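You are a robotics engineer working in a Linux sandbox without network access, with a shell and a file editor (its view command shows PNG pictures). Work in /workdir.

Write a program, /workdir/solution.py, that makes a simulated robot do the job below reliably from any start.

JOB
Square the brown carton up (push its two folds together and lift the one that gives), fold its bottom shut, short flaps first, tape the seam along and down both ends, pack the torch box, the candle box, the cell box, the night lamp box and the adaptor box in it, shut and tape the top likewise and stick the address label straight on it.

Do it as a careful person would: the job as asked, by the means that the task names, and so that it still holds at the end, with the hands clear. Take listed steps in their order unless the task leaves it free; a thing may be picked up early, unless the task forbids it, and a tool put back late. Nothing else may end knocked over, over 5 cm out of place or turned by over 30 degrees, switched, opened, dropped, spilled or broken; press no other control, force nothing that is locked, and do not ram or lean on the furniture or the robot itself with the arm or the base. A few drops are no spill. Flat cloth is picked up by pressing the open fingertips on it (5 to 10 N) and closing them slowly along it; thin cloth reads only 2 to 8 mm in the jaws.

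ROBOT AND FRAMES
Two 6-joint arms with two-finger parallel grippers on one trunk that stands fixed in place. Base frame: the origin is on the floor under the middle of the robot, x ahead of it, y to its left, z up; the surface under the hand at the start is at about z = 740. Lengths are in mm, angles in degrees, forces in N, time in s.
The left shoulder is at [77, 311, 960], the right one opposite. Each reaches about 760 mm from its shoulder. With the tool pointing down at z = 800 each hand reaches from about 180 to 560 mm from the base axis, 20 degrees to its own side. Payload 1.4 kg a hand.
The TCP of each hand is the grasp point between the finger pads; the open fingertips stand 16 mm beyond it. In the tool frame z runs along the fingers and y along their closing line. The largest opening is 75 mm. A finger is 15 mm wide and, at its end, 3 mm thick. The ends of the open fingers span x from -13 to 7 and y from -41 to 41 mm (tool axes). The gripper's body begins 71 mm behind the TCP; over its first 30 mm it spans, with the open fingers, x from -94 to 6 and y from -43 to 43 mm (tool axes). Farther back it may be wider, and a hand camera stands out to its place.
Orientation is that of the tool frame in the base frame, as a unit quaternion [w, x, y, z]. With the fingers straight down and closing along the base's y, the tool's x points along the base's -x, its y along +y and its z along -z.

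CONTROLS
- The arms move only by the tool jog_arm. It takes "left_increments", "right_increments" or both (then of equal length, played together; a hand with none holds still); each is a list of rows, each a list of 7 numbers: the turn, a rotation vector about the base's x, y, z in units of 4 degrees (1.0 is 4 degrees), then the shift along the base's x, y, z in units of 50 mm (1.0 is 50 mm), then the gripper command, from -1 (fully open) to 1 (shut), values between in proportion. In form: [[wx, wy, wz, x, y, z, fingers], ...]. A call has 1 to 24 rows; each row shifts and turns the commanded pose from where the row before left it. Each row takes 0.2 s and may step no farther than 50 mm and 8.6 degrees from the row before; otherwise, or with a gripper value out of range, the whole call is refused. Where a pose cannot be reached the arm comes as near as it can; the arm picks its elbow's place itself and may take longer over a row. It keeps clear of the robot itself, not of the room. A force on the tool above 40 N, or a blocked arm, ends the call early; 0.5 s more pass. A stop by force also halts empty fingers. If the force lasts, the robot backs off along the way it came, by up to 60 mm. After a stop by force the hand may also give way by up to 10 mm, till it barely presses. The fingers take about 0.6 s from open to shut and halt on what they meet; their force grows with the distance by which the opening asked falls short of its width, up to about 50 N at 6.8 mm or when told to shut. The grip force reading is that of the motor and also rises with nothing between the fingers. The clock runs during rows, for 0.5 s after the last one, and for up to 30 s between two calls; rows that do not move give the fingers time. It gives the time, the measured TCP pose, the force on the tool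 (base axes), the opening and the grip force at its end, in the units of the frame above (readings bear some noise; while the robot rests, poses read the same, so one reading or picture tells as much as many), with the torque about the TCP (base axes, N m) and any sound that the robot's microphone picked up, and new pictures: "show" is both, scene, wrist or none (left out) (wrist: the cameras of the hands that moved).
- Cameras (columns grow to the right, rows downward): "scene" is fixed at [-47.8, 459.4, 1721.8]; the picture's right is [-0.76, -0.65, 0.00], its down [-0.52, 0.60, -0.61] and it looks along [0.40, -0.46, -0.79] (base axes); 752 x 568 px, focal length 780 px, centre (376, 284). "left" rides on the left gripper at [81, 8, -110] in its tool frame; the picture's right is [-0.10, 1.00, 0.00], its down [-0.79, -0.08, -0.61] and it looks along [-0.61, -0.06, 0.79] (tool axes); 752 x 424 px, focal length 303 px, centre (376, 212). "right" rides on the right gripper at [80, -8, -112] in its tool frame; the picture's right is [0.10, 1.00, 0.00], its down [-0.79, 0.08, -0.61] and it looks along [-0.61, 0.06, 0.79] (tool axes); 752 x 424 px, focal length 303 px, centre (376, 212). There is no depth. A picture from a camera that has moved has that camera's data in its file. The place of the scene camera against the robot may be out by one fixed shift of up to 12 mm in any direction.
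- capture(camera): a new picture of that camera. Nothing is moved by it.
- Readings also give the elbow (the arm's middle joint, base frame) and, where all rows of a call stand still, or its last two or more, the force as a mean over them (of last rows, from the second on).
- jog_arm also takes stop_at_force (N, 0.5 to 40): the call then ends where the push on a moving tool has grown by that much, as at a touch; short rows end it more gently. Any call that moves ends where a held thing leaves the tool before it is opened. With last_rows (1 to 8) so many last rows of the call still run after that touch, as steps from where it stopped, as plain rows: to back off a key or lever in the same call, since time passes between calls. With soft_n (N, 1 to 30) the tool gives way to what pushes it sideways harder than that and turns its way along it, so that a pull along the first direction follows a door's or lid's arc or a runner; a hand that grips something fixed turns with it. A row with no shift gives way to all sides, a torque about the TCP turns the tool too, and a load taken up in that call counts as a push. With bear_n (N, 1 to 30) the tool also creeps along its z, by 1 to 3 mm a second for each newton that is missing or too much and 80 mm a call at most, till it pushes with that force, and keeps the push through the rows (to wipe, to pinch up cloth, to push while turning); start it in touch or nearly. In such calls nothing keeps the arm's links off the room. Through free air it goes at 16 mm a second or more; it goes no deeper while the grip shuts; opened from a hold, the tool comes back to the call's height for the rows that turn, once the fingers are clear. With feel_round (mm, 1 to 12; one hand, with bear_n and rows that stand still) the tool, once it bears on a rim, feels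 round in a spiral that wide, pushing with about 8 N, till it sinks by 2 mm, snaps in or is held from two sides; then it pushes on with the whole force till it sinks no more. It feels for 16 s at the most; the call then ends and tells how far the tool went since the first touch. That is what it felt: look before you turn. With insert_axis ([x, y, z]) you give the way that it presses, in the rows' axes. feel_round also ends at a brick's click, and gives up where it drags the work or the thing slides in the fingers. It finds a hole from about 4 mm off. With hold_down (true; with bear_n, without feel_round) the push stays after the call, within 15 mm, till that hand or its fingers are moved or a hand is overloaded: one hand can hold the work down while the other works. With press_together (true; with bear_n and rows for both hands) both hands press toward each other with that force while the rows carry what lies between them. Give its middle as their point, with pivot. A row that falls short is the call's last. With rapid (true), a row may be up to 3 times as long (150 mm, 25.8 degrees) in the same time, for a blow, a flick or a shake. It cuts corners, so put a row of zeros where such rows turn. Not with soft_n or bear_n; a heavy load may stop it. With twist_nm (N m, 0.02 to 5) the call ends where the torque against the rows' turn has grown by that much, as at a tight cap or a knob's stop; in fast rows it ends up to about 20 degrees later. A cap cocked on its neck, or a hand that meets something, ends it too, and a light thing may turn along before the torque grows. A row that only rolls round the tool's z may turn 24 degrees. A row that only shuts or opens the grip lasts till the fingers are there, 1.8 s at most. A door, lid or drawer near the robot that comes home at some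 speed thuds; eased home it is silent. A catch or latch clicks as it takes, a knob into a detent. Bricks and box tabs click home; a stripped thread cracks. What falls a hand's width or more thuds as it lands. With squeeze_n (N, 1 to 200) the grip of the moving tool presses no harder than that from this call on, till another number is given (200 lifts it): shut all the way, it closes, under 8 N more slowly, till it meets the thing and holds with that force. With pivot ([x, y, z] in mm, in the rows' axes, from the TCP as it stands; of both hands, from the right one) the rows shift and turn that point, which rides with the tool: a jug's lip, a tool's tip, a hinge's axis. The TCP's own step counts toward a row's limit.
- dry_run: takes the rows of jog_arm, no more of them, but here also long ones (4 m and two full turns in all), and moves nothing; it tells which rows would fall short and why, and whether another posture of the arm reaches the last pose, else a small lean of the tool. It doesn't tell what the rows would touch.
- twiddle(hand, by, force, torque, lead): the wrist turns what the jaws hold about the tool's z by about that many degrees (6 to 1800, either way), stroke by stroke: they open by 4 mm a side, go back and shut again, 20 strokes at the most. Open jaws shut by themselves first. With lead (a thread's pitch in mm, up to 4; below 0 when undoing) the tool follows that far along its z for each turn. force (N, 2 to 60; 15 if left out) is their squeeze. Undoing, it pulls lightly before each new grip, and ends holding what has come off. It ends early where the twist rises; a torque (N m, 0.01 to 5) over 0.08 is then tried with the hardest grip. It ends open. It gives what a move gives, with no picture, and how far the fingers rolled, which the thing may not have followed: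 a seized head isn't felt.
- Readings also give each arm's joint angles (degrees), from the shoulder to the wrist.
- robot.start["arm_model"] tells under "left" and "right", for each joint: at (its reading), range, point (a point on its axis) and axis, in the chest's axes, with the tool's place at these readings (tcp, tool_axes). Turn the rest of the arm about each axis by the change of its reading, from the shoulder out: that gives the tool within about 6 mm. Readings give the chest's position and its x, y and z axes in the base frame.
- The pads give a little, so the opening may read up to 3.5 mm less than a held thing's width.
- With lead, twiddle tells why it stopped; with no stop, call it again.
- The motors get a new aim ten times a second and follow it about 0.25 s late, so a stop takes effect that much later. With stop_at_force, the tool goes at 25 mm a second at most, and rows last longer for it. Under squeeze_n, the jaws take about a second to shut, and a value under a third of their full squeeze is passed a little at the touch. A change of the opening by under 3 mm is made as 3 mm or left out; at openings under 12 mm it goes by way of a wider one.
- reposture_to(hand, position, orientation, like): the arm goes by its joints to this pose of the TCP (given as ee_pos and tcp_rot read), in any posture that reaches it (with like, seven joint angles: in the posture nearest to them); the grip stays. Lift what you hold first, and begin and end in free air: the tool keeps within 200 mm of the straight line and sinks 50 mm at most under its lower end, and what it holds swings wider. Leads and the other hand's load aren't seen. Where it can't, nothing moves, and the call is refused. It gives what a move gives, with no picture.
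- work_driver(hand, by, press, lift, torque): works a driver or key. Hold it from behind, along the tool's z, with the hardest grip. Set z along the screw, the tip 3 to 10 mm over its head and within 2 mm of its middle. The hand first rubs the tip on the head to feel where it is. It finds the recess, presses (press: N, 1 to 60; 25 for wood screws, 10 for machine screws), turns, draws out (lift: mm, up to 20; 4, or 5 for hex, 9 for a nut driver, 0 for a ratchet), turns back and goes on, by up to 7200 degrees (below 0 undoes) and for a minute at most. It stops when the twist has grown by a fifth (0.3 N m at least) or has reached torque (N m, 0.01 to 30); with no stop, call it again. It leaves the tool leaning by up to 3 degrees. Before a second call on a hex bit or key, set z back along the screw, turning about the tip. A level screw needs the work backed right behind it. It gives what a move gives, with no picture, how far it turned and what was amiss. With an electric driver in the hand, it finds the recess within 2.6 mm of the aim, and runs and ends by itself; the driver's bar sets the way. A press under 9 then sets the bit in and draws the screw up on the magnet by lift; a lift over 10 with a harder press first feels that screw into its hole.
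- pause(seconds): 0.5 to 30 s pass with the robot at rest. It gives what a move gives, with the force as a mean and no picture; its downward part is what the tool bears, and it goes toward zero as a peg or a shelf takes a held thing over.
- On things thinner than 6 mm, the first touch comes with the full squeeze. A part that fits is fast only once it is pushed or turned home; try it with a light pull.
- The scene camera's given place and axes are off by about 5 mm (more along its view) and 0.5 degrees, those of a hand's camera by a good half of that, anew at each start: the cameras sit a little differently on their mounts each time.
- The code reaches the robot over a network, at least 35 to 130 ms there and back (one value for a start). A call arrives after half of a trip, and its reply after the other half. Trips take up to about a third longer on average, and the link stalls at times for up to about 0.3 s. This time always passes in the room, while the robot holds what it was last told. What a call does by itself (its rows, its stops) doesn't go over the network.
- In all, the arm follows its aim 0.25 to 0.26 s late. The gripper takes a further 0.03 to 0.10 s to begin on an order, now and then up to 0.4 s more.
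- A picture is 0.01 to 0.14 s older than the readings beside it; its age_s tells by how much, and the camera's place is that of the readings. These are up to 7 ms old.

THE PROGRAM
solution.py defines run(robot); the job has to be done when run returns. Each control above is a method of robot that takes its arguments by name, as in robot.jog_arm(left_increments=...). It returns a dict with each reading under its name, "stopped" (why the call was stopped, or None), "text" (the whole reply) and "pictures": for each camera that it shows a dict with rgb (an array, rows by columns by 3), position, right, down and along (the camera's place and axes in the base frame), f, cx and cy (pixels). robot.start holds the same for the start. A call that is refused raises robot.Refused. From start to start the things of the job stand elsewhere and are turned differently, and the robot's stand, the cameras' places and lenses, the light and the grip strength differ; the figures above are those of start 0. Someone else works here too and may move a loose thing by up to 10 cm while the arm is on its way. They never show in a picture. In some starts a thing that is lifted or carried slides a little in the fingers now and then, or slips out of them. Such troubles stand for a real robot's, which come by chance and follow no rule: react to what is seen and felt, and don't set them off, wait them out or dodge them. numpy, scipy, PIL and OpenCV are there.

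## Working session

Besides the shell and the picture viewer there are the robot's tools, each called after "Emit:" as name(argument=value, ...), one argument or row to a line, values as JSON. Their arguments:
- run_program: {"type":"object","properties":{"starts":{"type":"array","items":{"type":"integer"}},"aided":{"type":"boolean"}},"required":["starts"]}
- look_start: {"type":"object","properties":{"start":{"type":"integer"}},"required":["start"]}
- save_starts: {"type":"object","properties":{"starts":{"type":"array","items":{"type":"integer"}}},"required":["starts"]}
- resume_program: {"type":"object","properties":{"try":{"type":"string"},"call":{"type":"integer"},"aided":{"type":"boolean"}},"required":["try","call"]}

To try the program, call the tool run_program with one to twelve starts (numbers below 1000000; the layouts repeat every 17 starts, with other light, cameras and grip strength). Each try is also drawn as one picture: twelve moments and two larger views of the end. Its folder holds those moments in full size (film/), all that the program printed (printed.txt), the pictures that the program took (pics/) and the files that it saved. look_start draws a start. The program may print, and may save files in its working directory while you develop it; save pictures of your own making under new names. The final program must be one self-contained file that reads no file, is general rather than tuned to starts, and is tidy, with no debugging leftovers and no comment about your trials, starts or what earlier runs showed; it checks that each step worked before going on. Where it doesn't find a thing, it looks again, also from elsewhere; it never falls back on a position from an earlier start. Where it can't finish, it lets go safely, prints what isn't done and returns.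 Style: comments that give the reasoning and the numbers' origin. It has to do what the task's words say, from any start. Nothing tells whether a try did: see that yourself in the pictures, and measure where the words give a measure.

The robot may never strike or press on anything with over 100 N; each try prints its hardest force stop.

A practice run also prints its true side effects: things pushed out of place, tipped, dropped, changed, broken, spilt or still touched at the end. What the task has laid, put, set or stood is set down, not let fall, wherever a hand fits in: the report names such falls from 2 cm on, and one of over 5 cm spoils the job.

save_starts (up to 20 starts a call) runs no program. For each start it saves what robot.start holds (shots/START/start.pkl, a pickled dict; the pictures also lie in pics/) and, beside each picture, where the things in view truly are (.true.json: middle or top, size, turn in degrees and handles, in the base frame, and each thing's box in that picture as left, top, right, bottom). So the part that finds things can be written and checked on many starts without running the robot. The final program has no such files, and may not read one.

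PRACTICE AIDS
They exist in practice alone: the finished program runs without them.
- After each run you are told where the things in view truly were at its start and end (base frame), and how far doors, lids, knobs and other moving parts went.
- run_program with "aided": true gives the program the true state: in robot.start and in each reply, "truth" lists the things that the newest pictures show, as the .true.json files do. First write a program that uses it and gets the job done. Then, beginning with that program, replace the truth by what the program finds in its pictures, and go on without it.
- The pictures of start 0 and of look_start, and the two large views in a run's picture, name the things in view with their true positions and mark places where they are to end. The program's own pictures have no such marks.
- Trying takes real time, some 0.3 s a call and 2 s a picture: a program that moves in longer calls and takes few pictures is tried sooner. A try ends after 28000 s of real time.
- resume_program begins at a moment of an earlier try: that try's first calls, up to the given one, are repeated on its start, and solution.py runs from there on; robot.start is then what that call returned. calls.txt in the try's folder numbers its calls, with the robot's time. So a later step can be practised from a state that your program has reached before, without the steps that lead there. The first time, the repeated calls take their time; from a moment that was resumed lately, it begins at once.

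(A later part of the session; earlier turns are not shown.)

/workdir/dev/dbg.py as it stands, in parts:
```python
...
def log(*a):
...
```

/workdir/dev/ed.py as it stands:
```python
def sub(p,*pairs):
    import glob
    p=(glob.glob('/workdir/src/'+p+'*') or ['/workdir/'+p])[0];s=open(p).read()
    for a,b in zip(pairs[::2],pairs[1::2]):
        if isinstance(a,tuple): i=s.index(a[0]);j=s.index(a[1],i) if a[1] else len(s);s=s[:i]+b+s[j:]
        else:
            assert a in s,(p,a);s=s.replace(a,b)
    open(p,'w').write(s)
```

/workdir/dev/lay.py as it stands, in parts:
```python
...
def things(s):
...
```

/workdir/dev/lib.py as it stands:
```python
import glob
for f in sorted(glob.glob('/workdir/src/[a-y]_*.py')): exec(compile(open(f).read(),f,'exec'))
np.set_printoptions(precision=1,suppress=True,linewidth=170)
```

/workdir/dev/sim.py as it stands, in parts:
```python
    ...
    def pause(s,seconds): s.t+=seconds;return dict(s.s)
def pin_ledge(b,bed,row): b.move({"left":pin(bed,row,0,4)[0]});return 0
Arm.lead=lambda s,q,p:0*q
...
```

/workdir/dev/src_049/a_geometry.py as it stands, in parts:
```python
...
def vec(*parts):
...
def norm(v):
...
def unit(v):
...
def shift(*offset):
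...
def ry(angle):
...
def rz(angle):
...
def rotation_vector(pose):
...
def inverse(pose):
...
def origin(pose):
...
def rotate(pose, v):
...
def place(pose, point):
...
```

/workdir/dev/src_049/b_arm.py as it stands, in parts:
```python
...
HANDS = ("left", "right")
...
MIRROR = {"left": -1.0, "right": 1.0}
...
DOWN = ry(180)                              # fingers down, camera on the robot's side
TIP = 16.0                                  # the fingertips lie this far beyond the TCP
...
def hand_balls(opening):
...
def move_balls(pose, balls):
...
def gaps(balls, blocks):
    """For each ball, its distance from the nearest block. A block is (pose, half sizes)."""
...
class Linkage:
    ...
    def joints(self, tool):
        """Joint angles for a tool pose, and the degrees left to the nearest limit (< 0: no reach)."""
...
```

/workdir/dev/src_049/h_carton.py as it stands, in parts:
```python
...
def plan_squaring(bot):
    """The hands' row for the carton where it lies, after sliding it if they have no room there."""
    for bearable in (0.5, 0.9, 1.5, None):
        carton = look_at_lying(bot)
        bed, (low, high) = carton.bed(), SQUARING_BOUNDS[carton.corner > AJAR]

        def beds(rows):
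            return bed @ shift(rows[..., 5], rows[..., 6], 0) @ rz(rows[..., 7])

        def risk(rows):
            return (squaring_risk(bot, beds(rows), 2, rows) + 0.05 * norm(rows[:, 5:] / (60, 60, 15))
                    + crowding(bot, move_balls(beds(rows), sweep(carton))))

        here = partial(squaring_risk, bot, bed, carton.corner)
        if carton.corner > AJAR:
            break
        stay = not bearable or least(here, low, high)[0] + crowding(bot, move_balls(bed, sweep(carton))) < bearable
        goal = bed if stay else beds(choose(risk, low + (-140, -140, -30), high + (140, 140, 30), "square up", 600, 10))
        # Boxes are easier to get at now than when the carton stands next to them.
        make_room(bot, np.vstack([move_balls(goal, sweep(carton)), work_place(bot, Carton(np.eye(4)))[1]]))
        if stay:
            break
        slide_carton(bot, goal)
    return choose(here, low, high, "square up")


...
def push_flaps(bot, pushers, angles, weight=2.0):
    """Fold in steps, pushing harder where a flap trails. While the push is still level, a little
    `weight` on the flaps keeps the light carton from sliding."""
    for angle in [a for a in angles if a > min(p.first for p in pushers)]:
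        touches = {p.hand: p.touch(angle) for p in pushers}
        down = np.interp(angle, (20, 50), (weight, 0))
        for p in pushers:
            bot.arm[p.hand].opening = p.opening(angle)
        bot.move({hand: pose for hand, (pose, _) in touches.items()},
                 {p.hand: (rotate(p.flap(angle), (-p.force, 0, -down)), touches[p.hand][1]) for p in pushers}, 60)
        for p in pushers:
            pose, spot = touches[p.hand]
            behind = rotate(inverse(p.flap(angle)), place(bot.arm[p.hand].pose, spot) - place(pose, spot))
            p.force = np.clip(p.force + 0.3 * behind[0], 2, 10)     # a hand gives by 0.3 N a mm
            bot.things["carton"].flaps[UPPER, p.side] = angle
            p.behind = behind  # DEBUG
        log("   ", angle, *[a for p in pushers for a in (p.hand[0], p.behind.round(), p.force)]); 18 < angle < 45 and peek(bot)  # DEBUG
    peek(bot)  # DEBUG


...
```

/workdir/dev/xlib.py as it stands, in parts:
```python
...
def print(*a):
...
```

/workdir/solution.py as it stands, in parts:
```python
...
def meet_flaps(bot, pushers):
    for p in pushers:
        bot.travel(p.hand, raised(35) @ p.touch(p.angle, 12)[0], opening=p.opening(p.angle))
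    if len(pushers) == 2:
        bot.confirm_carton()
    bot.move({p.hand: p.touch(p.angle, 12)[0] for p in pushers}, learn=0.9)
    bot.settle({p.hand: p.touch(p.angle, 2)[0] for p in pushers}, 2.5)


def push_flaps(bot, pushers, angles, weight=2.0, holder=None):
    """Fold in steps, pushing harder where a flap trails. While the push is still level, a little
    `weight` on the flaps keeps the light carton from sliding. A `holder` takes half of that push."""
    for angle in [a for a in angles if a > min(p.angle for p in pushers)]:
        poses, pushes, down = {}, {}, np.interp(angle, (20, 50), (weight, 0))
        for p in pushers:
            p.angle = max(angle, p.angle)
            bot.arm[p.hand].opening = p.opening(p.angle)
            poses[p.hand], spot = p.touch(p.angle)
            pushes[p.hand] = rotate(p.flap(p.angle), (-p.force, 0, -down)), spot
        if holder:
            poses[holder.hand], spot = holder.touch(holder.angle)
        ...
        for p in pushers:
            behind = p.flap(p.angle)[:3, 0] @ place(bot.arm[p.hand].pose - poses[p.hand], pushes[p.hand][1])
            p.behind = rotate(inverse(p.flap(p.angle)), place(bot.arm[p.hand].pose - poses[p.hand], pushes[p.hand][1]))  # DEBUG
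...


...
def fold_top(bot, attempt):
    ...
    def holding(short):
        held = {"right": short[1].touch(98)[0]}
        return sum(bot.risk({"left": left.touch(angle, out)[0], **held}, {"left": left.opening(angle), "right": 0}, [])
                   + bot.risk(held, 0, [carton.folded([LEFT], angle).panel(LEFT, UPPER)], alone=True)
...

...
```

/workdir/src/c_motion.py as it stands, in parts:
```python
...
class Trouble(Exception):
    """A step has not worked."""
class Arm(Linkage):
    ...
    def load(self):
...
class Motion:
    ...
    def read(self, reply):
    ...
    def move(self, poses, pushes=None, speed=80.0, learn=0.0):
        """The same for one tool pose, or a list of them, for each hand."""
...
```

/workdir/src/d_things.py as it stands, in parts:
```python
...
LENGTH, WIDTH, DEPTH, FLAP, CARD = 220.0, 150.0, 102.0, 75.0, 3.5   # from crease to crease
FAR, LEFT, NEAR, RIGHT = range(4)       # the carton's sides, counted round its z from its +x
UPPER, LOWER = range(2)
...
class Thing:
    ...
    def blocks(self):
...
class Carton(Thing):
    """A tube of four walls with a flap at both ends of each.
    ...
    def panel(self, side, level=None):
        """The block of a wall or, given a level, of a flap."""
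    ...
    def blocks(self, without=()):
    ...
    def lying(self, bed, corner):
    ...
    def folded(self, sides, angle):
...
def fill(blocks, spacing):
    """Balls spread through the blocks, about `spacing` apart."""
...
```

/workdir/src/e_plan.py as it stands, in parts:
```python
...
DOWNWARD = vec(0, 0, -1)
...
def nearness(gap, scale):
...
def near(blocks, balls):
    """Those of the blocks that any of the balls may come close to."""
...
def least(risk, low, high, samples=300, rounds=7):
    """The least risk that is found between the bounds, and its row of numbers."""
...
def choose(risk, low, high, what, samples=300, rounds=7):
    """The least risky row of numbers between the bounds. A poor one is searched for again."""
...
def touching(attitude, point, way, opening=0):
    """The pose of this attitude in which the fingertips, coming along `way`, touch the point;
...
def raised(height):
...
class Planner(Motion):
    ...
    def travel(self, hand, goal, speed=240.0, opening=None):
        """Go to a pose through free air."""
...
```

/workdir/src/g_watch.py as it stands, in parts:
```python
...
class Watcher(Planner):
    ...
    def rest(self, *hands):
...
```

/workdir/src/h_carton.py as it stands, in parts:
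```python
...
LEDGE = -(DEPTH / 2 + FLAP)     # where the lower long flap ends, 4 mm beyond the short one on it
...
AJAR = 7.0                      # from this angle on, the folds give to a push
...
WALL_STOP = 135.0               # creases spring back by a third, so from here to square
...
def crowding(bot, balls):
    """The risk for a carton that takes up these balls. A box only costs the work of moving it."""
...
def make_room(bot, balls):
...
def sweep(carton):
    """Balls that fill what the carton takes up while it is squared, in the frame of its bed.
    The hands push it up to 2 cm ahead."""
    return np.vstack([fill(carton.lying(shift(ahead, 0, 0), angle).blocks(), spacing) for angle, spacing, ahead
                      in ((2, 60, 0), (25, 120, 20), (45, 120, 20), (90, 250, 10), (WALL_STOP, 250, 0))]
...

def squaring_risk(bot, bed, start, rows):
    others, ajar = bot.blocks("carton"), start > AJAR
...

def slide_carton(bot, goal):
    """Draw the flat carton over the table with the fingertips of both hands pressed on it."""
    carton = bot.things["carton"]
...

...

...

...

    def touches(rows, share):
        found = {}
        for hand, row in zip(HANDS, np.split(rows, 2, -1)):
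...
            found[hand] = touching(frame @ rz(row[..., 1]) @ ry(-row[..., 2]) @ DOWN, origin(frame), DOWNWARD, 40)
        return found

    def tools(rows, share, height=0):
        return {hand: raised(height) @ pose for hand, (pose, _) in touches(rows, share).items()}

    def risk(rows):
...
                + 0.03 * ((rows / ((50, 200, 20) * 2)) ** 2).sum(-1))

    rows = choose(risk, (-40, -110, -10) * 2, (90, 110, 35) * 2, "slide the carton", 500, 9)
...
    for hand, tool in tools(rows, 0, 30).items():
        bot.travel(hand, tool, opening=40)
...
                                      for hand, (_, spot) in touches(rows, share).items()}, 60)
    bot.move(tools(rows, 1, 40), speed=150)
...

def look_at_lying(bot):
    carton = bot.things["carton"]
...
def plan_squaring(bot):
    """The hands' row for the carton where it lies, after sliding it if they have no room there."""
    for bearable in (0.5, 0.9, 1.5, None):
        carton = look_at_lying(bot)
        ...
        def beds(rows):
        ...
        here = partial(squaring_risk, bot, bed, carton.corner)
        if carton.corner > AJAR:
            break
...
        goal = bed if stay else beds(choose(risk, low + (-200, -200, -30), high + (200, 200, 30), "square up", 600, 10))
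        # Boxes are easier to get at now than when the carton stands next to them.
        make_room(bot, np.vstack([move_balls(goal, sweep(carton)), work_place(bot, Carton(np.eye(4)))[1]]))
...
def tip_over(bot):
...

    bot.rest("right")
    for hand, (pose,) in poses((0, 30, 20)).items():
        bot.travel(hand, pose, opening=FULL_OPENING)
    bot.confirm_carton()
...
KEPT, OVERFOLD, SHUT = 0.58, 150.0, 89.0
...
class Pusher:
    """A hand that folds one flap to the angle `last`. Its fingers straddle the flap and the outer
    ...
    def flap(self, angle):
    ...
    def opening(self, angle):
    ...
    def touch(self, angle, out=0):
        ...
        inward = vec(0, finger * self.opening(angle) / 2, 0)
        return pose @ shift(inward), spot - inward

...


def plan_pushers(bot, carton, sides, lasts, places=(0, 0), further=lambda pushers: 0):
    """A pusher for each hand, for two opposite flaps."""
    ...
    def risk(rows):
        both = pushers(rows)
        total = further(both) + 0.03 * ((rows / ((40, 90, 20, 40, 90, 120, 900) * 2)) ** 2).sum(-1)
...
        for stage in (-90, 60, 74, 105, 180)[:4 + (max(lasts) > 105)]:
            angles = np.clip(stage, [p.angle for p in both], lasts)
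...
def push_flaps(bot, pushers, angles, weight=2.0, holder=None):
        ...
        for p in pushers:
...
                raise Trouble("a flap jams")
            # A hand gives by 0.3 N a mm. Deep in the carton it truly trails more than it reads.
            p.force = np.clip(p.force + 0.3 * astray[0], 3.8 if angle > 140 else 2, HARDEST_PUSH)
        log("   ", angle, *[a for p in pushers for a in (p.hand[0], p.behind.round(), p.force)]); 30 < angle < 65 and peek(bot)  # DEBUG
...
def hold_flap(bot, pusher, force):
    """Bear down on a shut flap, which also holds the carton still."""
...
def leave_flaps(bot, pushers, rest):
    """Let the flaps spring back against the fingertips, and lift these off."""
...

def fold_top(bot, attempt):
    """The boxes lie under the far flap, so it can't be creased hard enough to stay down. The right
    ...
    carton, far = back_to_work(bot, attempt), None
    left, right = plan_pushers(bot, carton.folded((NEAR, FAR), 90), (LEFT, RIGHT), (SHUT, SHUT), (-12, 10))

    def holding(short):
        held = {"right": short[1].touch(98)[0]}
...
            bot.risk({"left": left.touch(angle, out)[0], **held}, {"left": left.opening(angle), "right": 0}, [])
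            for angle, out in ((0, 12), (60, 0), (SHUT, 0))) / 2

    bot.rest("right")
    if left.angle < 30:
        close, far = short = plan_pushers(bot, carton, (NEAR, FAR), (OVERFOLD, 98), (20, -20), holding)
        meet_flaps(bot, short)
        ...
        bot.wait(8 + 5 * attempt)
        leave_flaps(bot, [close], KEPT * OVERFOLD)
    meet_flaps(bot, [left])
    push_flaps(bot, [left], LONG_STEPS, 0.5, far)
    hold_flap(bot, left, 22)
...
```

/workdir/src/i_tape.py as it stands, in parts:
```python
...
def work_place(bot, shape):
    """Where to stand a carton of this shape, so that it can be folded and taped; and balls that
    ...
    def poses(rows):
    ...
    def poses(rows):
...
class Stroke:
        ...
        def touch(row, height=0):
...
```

```bash
cd /workdir && cat > /tmp/e.py <<'E'
exec(open('/workdir/dev/ed.py').read())
sub('h_',('''            behind = p.flap(p.angle)[:3, 0]''','''            # A hand gives by 0.3'''),
'''            astray = rotate(inverse(p.flap(p.angle)), place(bot.arm[p.hand].pose - poses[p.hand], pushes[p.hand][1]))
            p.behind = astray  # DEBUG
            bot.things["carton"].flaps[UPPER, p.side] = p.angle - astray[0]     # a millimetre makes a degree
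            if norm(astray) > 26 or angle > 80 and bot.arm[p.hand].width > 0.5:
                raise Trouble("a flap jams")
''','p.force + 0.3 * behind','p.force + 0.3 * astray[0]',
('''        return sum(bot.risk({"left": left.touch(angle, out)[0]''','''    bot.rest("right")
    if left.angle < 30:
        close'''),'''        swept = [carton.folded([LEFT], angle).panel(LEFT, UPPER) for angle in np.linspace(15, SHUT, 7)]
        return bot.risk(held, 0, swept, alone=True, margin=9) + sum(
            bot.risk({"left": left.touch(angle, out)[0], **held}, {"left": left.opening(angle), "right": 0}, [])
            for angle, out in ((0, 12), (60, 0), (SHUT, 0))) / 2

''',
'''        for stage in (-90, 60, 74, 105, 180)''','''        for p in both:      # with its elbow nearly straight, the arm strays from its command
            total = total + 0.5 * nearness(bot.arm[p.hand].joints(p.over())[0][:, 2] - 30, 4)
        for stage in (-90, 60, 74, 105, 180)''',
'''        return pose @ shift(inward), spot - inward
''','''        return pose @ shift(inward), spot - inward

    def over(self):
        return raised(30) @ self.touch(self.angle, 12)[0]
''','raised(35) @ p.touch(p.angle, 12)[0]','p.over()',
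('def slide_carton','def look_at_lying'),'''def slide_carton(bot, goal):
    """Draw the flat carton over the table with the fingertips of both hands pressed on it."""
    carton = bot.things["carton"]
    bed, flat = carton.bed(), fill(carton.lying(np.eye(4), 2).blocks(), 40)
    step = inverse(bed) @ goal

    def way(share, early):
        """Each of the two shifts and the turn may come early or late, to get round what is near."""
        done = share + early * min(share, 1 - share)
        return bed @ shift(origin(step) * done) @ rz(rotation_vector(step)[2] * done[..., 2])

    def passing(early):
        return np.concatenate([move_balls(way(share, early), flat) for share in np.linspace(0.2, 0.8, 5)], -2)

    early = least(lambda rows: crowding(bot, passing(rows)) + 0.02 * norm(rows), (-1,) * 3, (1,) * 3, 60, 3)[1]
    make_room(bot, np.vstack([passing(early), move_balls(goal, sweep(carton))]))

    def touches(rows, share):
        found = {}
        for hand, row in zip(HANDS, np.split(rows, 2, -1)):
            frame = way(share, early) @ shift(row[..., 0], -WIDTH / 2 - 120 * MIRROR[hand], 3 * CARD)
            found[hand] = touching(frame @ rz(row[..., 1]) @ ry(-row[..., 2]) @ DOWN, origin(frame), DOWNWARD, 40)
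        return found

    def tools(rows, share, height=0):
        return {hand: raised(height) @ pose for hand, (pose, _) in touches(rows, share).items()}

    def risk(rows):
        return (sum(bot.risk(tools(rows, share), 40, bot.blocks("carton")) for share in (0, 0.5, 1))
                + 0.03 * ((rows / ((50, 200, 20) * 2)) ** 2).sum(-1))

    rows = choose(risk, (-40, -110, -10) * 2, (90, 110, 35) * 2, "slide the carton", 500, 9)
    log("  early", early)  # DEBUG
    for hand, tool in tools(rows, 0, 30).items():
        bot.travel(hand, tool, opening=40)
    for before, share, force in ((0, 0, 0), (0, 0, 8), (0, 0.5, 8), (0.5, 1, 8), (0.5, 1, 3)):
        # The friction of card on the table is 0.4.
        drags = {hand: 0.4 * unit(origin(tools(rows, share)[hand] - tools(rows, before)[hand])) for hand in HANDS}
        bot.move(tools(rows, share), {hand: (force * (DOWNWARD + drags[hand]), spot)
                                      for hand, (_, spot) in touches(rows, share).items()}, 60)
    bot.move(tools(rows, 1, 40), speed=150)
    bot.things["carton"] = carton.lying(goal, 2)


''',
('''        stay = not bearable or least''','''        # Boxes are easier'''),'''        # Sliding presses it flat again, so once it has begun to open more is put up with.
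        stay = not bearable or (least(here, low, high)[0] + crowding(bot, move_balls(bed, sweep(carton)))
                                < bearable + (carton.corner > 4))
        goal = bed if stay else beds(choose(risk, low + (-200, -200, -30), high + (200, 200, 30), "square up", 600, 10))
''')
E
python /tmp/e.py; grep -n -A3 "^def unit" src/a_geometry.py; sed -n 1,60p src/i_tape.py; cat dev/top.py
```

```text
23:def unit(v):
24-    v = np.asarray(v, float)
25-    return v / np.maximum(norm(v), 1e-9)[..., None]
26-
# ---------------------------------------------------------------------------------------------
# Taping. The gun is drawn toward the robot: up the far wall, along the seam, down the near wall.
# A stage of that stroke is the roller's middle (along the seam, above the top) and the gun's pitch.
# ---------------------------------------------------------------------------------------------

TOP = DEPTH / 2 + 2                             # the shut flaps' outer face, from the middle
END = LENGTH / 2 + CARD + ROLLER_RADIUS         # the roller's middle when it touches an end wall
TIP_BACK = 140.0                                # the carton is drawn back by this as it tips over
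HOLD = 22.0                                     # newtons; their friction on the table outdoes the gun's push
# The handle is held next to the roll, near the gun's balance point. The arm can make the stroke
# only with its camera over the roll, but can't turn that far to a gun that points away from it.
WORK_GRIP = shift(45, 0, -2) @ DOWN @ rz(180)
PLAIN_GRIP = shift(42, 0, -2) @ ry(-17) @ DOWN      # leaning, it reaches further
APPROACH = [(END + 25, 70, 85), (END + 25, 0, 85), (END + 12, -47, 85)]
ROUND_FAR_EDGE = [(END + 2, -12, 85), (END + 2, 12, 80), (104, 18, 75)]
SEAM = [(104, 72), (80, 72), (60, 72), (20, 62), (-25, 55), (-60, 55), (-85, 50), (-103, 45)]
ROUND_NEAR_EDGE = [(-103, 16, 45), (-END - 10, 16, 45), (-END - 12, -22, 45)]
TEAR_OFF = [(-END - 25, -45, 56), (-END - 35, 20, 75), (-END - 35, 60, 75), (-END - 35, 100, 75)]


def gun_pose(top, along, height, pitch, skew=0, tilt=0):
    return top @ shift(along, 0, height) @ rz(skew) @ rx(tilt) @ ry(pitch) @ rx(90) @ shift(-ROLLER)


def work_place(bot, shape):
    """Where to stand a carton of this shape, so that it can be folded and taped; and balls that
    fill the room which it needs there."""
    level, shut = origin(grounded(shape, np.eye(4)))[2], shape.folded(range(4), 90)
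    fixed, gun = bot.blocks("carton", *BOXES), fill(gun_at(inverse(WORK_GRIP)).blocks(), 45)
    on_flaps = level > TABLE + DEPTH
    room = [block((0, 0, 0), (LENGTH + 20, WIDTH + 20, 40)),
            block((115, 0, 0), (80, WIDTH + 10, 40)) if on_flaps else block((0, 0, 20), (LENGTH + 90, 70, 40))]
    room = np.vstack([move_balls(raised(TABLE + 20 - level), fill(room, 40)), fill(shape.blocks()[1::3], 80)])

    def poses(rows):
        return shift(rows[..., 0], rows[..., 1], level) @ rz(rows[..., 2])

    def risk(rows):
        at = poses(rows)
        # Both arms reach all four flaps best in the middle, with the seam running ahead and right;
        # but the gun must not be drawn across the left arm.
        total = 0.1 * (((rows - (425, 15, -32)) / (60, 60, 12)) ** 2).sum(-1) + crowding(bot, move_balls(at, room))
        total = total + nearness(place(inverse(at), ARM_BASE["left"])[..., 1] + 45, 15)
        total = total + nearness(bot.table_margin(place_all(at, 0.7 * corners(shape.blocks()))), 6)
        # The longest reach is to the far flap, or down into the carton when it stands upright.
        hand, tool = ("right", shift(105, 0, 135) @ rx(25)) if on_flaps else ("left", shift(10, 0, 40))
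        total = total + nearness(bot.arm[hand].joints(at @ tool @ DOWN)[1], 10)
        for stage in APPROACH + [(60, 12, 72), (-60, 12, 55), (-END, -50, 45)] + TEAR_OFF[::3]:
            tool = gun_pose(at @ raised(TOP), *stage) @ WORK_GRIP
            total = total + bot.risk({"right": tool}, HANDLE[1], fixed, shut.but(pose=at).blocks(),
                                     {"right": gun}, alone=True, margin=4)
        return total

    goal = poses(choose(risk, (300, -150, -60), (520, 150, -10), "stand the carton"))
    return goal, move_balls(goal, room)


def cleared_place(bot, shape):
    goal, room = work_place(bot, shape)
    make_room(bot, room)
"""top view: python dev/top.py 7 1:3 (layout[:sim step])"""
import sys
__name__='x'
exec(open('/workdir/dev/sim.py').read());sys.modules['x']=sys.modules['__main__']
ims=[]
for a in sys.argv[1:]:
    b=pickle.load(open('/tmp/sim_%s_%s.pkl'%tuple(a.split(':')),'rb')) if ':' in a else world(int(a));im=np.full((330,520,3),255,np.uint8);P=lambda p:np.int32(np.c_[220-p[:,1]*.4,380-p[:,0]*.4])
    for x in range(200,901,100): cv2.line(im,*P(np.array([[x,600],[x,-800]])).tolist(),(225,225,225))
    for y in range(-700,501,100): cv2.line(im,*P(np.array([[0,y],[1000,y]])).tolist(),(225,225,225) if y else (150,150,150))
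    for n,t in b.things.items():
        for bl in t.blocks()+[x[1] for x in t.looks()]*(n=='table'): cv2.polylines(im,[cv2.convexHull(P(corners([bl])))],1,{'carton':(0,100,200),'gun':(0,0,255)}.get(n,(0,0,0)))
        if n in BOXES: cv2.putText(im,n[:2],(P(origin(t.pose)[None])[0]+(-7,4)).tolist(),0,.4,(255,0,0))
    cv2.putText(im,a,(5,320),0,.6,(0,0,255));ims.append(im)
sheet(ims,3)
```

```bash
cd /workdir && cat > /tmp/e.py <<'E'
exec(open('/workdir/dev/ed.py').read())
sub('h_','''def slide_carton(bot, goal):
    """Draw the flat carton over the table with the fingertips of both hands pressed on it."""''','''def slide_carton(bot, goal, room):
    """Draw the flat carton over the table with the fingertips of both hands pressed on it, after
    clearing its way and the balls of `room`."""''',
'np.vstack([passing(early), move_balls(goal, sweep(carton))])','np.vstack([passing(early), room])',
'(0.5, 0.9, 1.5, None)','(0.5, 0.9, 1.5, np.inf)',
('''        if carton.corner > AJAR:
            break''','def pin_ledge'),'''        # Sliding presses it flat again, so once it has begun to open more is put up with.
        stay = carton.corner > AJAR or (least(here, low, high)[0] + crowding(bot, move_balls(bed, sweep(carton)))
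                                        < bearable + (carton.corner > 4))
        goal = bed if stay else beds(choose(risk, low + (-200, -200, -30), high + (200, 200, 30), "square up", 600, 10))
        # Boxes are easier to get at now than when the carton stands next to them.
        room = np.vstack([move_balls(goal, sweep(carton)), work_place(bot, Carton(np.eye(4)))[1]])
        if stay:
            make_room(bot, room)
            return choose(here, low, high, "square up")
        slide_carton(bot, goal, room)


''',('''    return np.vstack([fill(carton.lying(shift(ahead''','def squaring_risk'),'''    left_hand = [vec(np.linspace(LEDGE, -LEDGE, 7), LENGTH / 2 + 25, 35, 15), vec((-20, 15, 50), LENGTH / 2 + 80, 45, 20)]
    return np.vstack([fill(carton.lying(shift(ahead, 0, 0), angle).blocks(), spacing) for angle, spacing, ahead
                      in ((2, 60, 0), (25, 120, 20), (45, 120, 20), (90, 250, 10), (WALL_STOP, 250, 0))] + left_hand)


''')
E
python /tmp/e.py; export OMP_NUM_THREADS=1 OPENBLAS_NUM_THREADS=1; nproc; time python dev/sim.py 1,16,7,2 2>&1 | cut -c1-150 | grep -v -E "view|^ +[0-9.]+ [lr\[]|why|by (left|right)|width|meet|slid|pin |table " | tail -120
```

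```text
1
16 ok sim 812s calls 432 pics 160 cpu 112s 
     fold the flaps  risk 3.72 (risk4:5 | | | | | | risk0.05:0 | | | | palm:-4) 
     !! IK leave_flaps 561 left [ 27.   51.3  25.8  80.8  58.3 -12.1] -7.0 
     turn the carton over  risk 1.31 (| | | | | joint:4 finger:-1 |) 
     !! IK tip_over 393 left [ 20.1  65.5  25.8  49.1  34.  -20.6] -7.4 
     reach the cell box  risk 1.34 (| | | finger:1 | | |) 
     reach the adaptor box  risk 0.91 (risk150:-83 | | | | | |) 
     fold the flaps  risk 2.81 (| finger:0 | | | | | | | | | | | | palm:6 risk0.05:0 | | palm:4 | | palm:4)
1 ok sim 873s calls 471 pics 173 cpu 152s 
     square up  risk 0.89 (| | | |) 
     stand the carton  risk 0.90 (risk10:13 | | | | | | | |) 
     reach the candle box  risk 1.18 (risk10:11 risk8:7 | | | | | risk10:11 | risk10:11) 
     reach the cell box  risk 1.17 (risk10:15 risk8:11 | | | | | risk10:7 | risk10:4) 
     reach the night lamp box  risk 1.30 (risk8:4 | | | | | finger:2 risk10:14 | risk10:11) 
     reach the adaptor box  risk 1.56 (risk10:13 risk8:5 risk150:102 | | | | | risk10:1 |) 
     fold the flaps  risk 1.98 (risk4:3 | | | | | | risk0.05:0 | | | | risk2:2) 
     hold the carton  risk 1.11 (| | | | | | refusal3:4 | | refusal3:4 risk12:16) 
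     pack the cell box  risk 1.05 (rim:4 | rim:4 rim:6 rim:5 | | | |) 
     pack the cell box  risk 0.81 (rim:4 | rim:4 rim:7 rim:8 | |) 
     fold the flaps  risk 2.58 (| finger:-0 | | | | | | | | | | | | | | palm:4 | | palm:4)
7 ok sim 860s calls 460 pics 166 cpu 119s 
     reach the candle box  risk 0.87 (risk150:39 | | | | | palm:6 risk10:11 | risk10:6) 
     fold the flaps  risk 2.08 (| | | | | | risk0.05:0 risk0.05:0 | | | | palm:4 risk2:2) 
     reach the cell box  risk 0.97 (risk150:-150 | | | | | |) 
     reach the adaptor box  risk 1.69 (risk150:-123 risk4:1 | | | | | |) 
     fold the flaps  risk 2.59 (| finger:-0 | | | | | | | | | | | | | | palm:4 | | palm:4)
2 ok sim 810s calls 434 pics 161 cpu 101s 
     fold the flaps  risk 1.07 (| | | | | | | | | |) 
     fold the flaps  risk 2.32 (| finger:-0 | | | | | | | | | | | | | | palm:4 | | palm:4)
real	4m13.763s
user	7m47.948s
sys	0m11.263s
```

```bash
cd /workdir && export OMP_NUM_THREADS=1 OPENBLAS_NUM_THREADS=1; cat > /tmp/a.py <<'E'
import sys
__name__='x'
exec(open('/workdir/dev/sim.py').read());sys.modules['x']=sys.modules['__main__']
np.set_printoptions(precision=0,suppress=True,linewidth=200)
log=lambda *a:None
for L in sys.argv[1].split(','):
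  for pl in eval(sys.argv[2]):
    bot=pickle.load(open('/tmp/sim_%s_10.pkl'%L,'rb'));carton=bot.things['carton']
    for h in HANDS: bot.rest(h)
    left, right = plan_pushers(bot, carton.folded((NEAR, FAR), 90), (LEFT, RIGHT), (SHUT, SHUT), (pl[1], 10))
    swept = [carton.folded([LEFT], angle).panel(LEFT, UPPER) for angle in np.linspace(15, SHUT, 7)]
    HB=hand_balls(0).copy();HB[:,3]+=0.15*(TIP-HB[:,2]).clip(0,80)
    def holding(short):
        held = {"right": short[1].touch(98)[0]}
        return nearness(gaps(move_balls(held['right'],HB),swept).min(-1),4) + sum(
            bot.risk({"left": left.touch(angle, out)[0], **held}, {"left": left.opening(angle), "right": 0}, [])
            for angle, out in ((0, 12), (60, 0), (SHUT, 0))) / 2
    c0=choose
    def choose(risk,*a):
        row=c0(risk,*a);print('risk',round(float(risk(row[None])[0]),2));return row
    close, far = short = plan_pushers(bot, carton, (NEAR, FAR), (OVERFOLD, 98), (20, pl[0]), holding)
    choose=c0
    t=far.touch(98)[0];b=move_balls(t,hand_balls(0))
    print(L,pl,close.row,far.row,left.row,'gaps',[(int(gaps(b,[s]).min()),int(gaps(b,[s]).argmin())) for s in swept],'right flap',gaps(b,[carton.panel(RIGHT,UPPER)]).min().round(),bot.arm['right'].joints(t)[0])
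E
python /tmp/a.py 7 "(-20,-12),(-32,-12),(-42,-12),(-32,-25)" 2>&1 | grep -v -E "why|plan"
```

```text
risk 1.69
7 (-20, -12) [28. 15. 19. 18.  0. 88. 17.] [  9.  19.  33.  28.   3.  16. -22.] [ 16.  50. -14. -16.  -1. -48. -11.] gaps [(29, 63), (20, 58), (11, 58), (10, 53), (7, 49), (7, 45), (7, 37)] right flap 7.0 [ 28.  50.  64.  51.  60. -32.]
risk 1.57
7 (-32, -12) [ 28.  13.  -3.  11. -24. -82.  18.] [ 27.  18.  40.  21.  14.   5. -34.] [ 24.  50. -16. -14.  -0. -17. -13.] gaps [(26, 63), (17, 63), (11, 58), (11, 58), (12, 53), (14, 49), (17, 41)] right flap 7.0 [ 29.  54.  56.  61.  64. -34.]
risk 1.65
7 (-42, -12) [ 28.  14.  -4.  14. -23. -86.  21.] [ 15.  21.  34.  17.   5.  24. -39.] [ 15.  50. -14. -11.  -0.  -2. -14.] gaps [(25, 63), (17, 63), (11, 58), (11, 58), (14, 53), (16, 49), (21, 41)] right flap 6.0 [ 29.  59.  46.  71.  64. -46.]
risk 1.63
7 (-32, -25) [ 28.  11.   1.   6. -24. -74.  18.] [  3.  21.  28.  23.   1.  16. -31.] [ 18.  47. -16. -13.  -0. -41. -23.] gaps [(27, 63), (18, 63), (11, 58), (11, 58), (11, 53), (13, 45), (15, 41)] right flap 6.0 [ 28.  55.  55.  61.  60. -32.]
```

```bash
cd /workdir && export OMP_NUM_THREADS=1 OPENBLAS_NUM_THREADS=1; cat > /tmp/e.py <<'E'
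exec(open('/workdir/dev/ed.py').read())
sub('h_',', places=(0, 0), further=lambda pushers: 0)',', places=(0, 0))','total = further(both) + 0.03','total = 0.03',
('''    def holding(short):''','''    bot.rest("right")
    if left.angle < 30:
        close'''),'',''', (20, -20), holding)''',''', (20, -24))''',
'''(SHUT, SHUT), (-12, 10))

''','''(SHUT, SHUT), (-12, 10))
''',
'''        leave_flaps(bot, [close], KEPT * OVERFOLD)
''','''        leave_flaps(bot, [close], KEPT * OVERFOLD)
        make_way(bot, far, left)
''','''def fold_top(''','''def make_way(bot, holder, left):
    """Swing the hand that holds a short flap out of the left flap's way, about its fingertips.
    The right flap may be brushed aside by it."""
    carton = bot.things["carton"].folded([RIGHT], -12)
    swept = [carton.folded([LEFT], angle).panel(LEFT, UPPER) for angle in np.linspace(15, SHUT, 7)]
    balls = hand_balls(0)
    balls[:, 3] += 0.2 * np.minimum(TIP - balls[:, 2], 90)      # for a true lean that is 10 degrees off

    def swung(by):
        return Pusher("right", holder.carton, holder.side, holder.last, holder.row + by @ np.eye(7)[1:6:2])

    def risk(by):
        held = {"right": swung(by).touch(holder.last)[0]}
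        total = nearness(gaps(move_balls(held["right"], balls), swept).min(-1), 4) + 0.1 * norm(by / 30) ** 2
        total = total + bot.risk(held, 0, bot.blocks("carton") + [carton.panel(RIGHT, UPPER)], alone=True)
        return total + sum(bot.risk({"left": tool, **held}, {"left": 34, "right": 0}, [], margin=4)
                           for tool in [left.over()] + [left.touch(angle)[0] for angle in (30, 60, SHUT)]) / 2

    holder.row = swung(choose(risk, (-20, -10, -40), (20, 25, 40), "make way for the flap")).row
    hold_flap(bot, holder, holder.force)


def fold_top(''')
E
python /tmp/e.py; sed -i 's/^\(.*\)if value > 0.4 or what not in/\1if value > 0.4 or what not in/' src/e_plan.py; grep -n "0\.8\b" dev/sim.py | cut -c1-250; python dev/sim.py 1,16,7,2 --from 10 --to 11 2>&1 | cut -c1-170; ls /tmp/sim* | head -3; grep -h "plan" /tmp/sim_{1,16,7,2}.txt 2>/dev/null| cut -c1-150
```

```text
1 ok sim 708s calls 379 pics 144 cpu 7s
16 ok sim 651s calls 342 pics 131 cpu 11s 
     fold the flaps  risk 1.43 (| | | | | | risk0.05:0 | | | |)
7 ok sim 695s calls 370 pics 137 cpu 6s
2 ok sim 643s calls 344 pics 132 cpu 6s
/tmp/sim_0.txt
/tmp/sim_0_1.pkl
/tmp/sim_0_10.pkl
  plan fold the flaps [ 19.6  50.  -16.4 -11.7  -0.3 -40.5 -13.1  28.   50.   -2.6  18.1  24.    5.1   7. ] risk 0.13
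  plan fold the flaps [ 28.   11.3  -7.9  20.2 -24.  -93.4  20.8  18.5  23.4  40.   24.4  15.3  -0.2 -21. ] risk 0.51
  plan make way for the flap [-5.1 12.1  2.7] risk 0.31
  plan fold the flaps [ 14.4  50.  -19.9 -23.2  -0.4 -35.2 -12.7  28.   50.    0.7  19.3  23.3  48.9   9.9] risk 0.16
  plan fold the flaps [ 28.   14.2  14.7  22.9   0.5  76.9  17.9   2.9  15.9  40.   27.9   0.2  15.2 -21. ] risk 1.43
  plan make way for the flap [-2.3  8.7  1.8] risk 0.28
  plan fold the flaps [ 19.   49.7 -14.6 -10.   -0.1 -32.8 -13.6  23.6  50.    8.9  23.4  19.9  -7.4   7.6] risk 0.13
  plan fold the flaps [ 28.   14.2  16.2  23.9   0.5  79.2  21.9   3.4  28.5  34.2  23.6  18.   -5.9 -21.7] risk 0.74
  plan make way for the flap [-7.9 12.1  6.2] risk 0.31
  plan fold the flaps [ -3.5  49.8 -13.  -18.   -0.1  -1.3 -11.3  20.4  50.    1.5  27.2  11.3  -4.5   7.1] risk 0.14
  plan fold the flaps [ 27.9  12.1  -1.4  -7.4 -12.6 -48.9  17.8   9.7  22.1  37.   21.6   2.6  13.1 -23. ] risk 0.59
  plan make way for the flap [-6.5 13.9  1.8] risk 0.29
```

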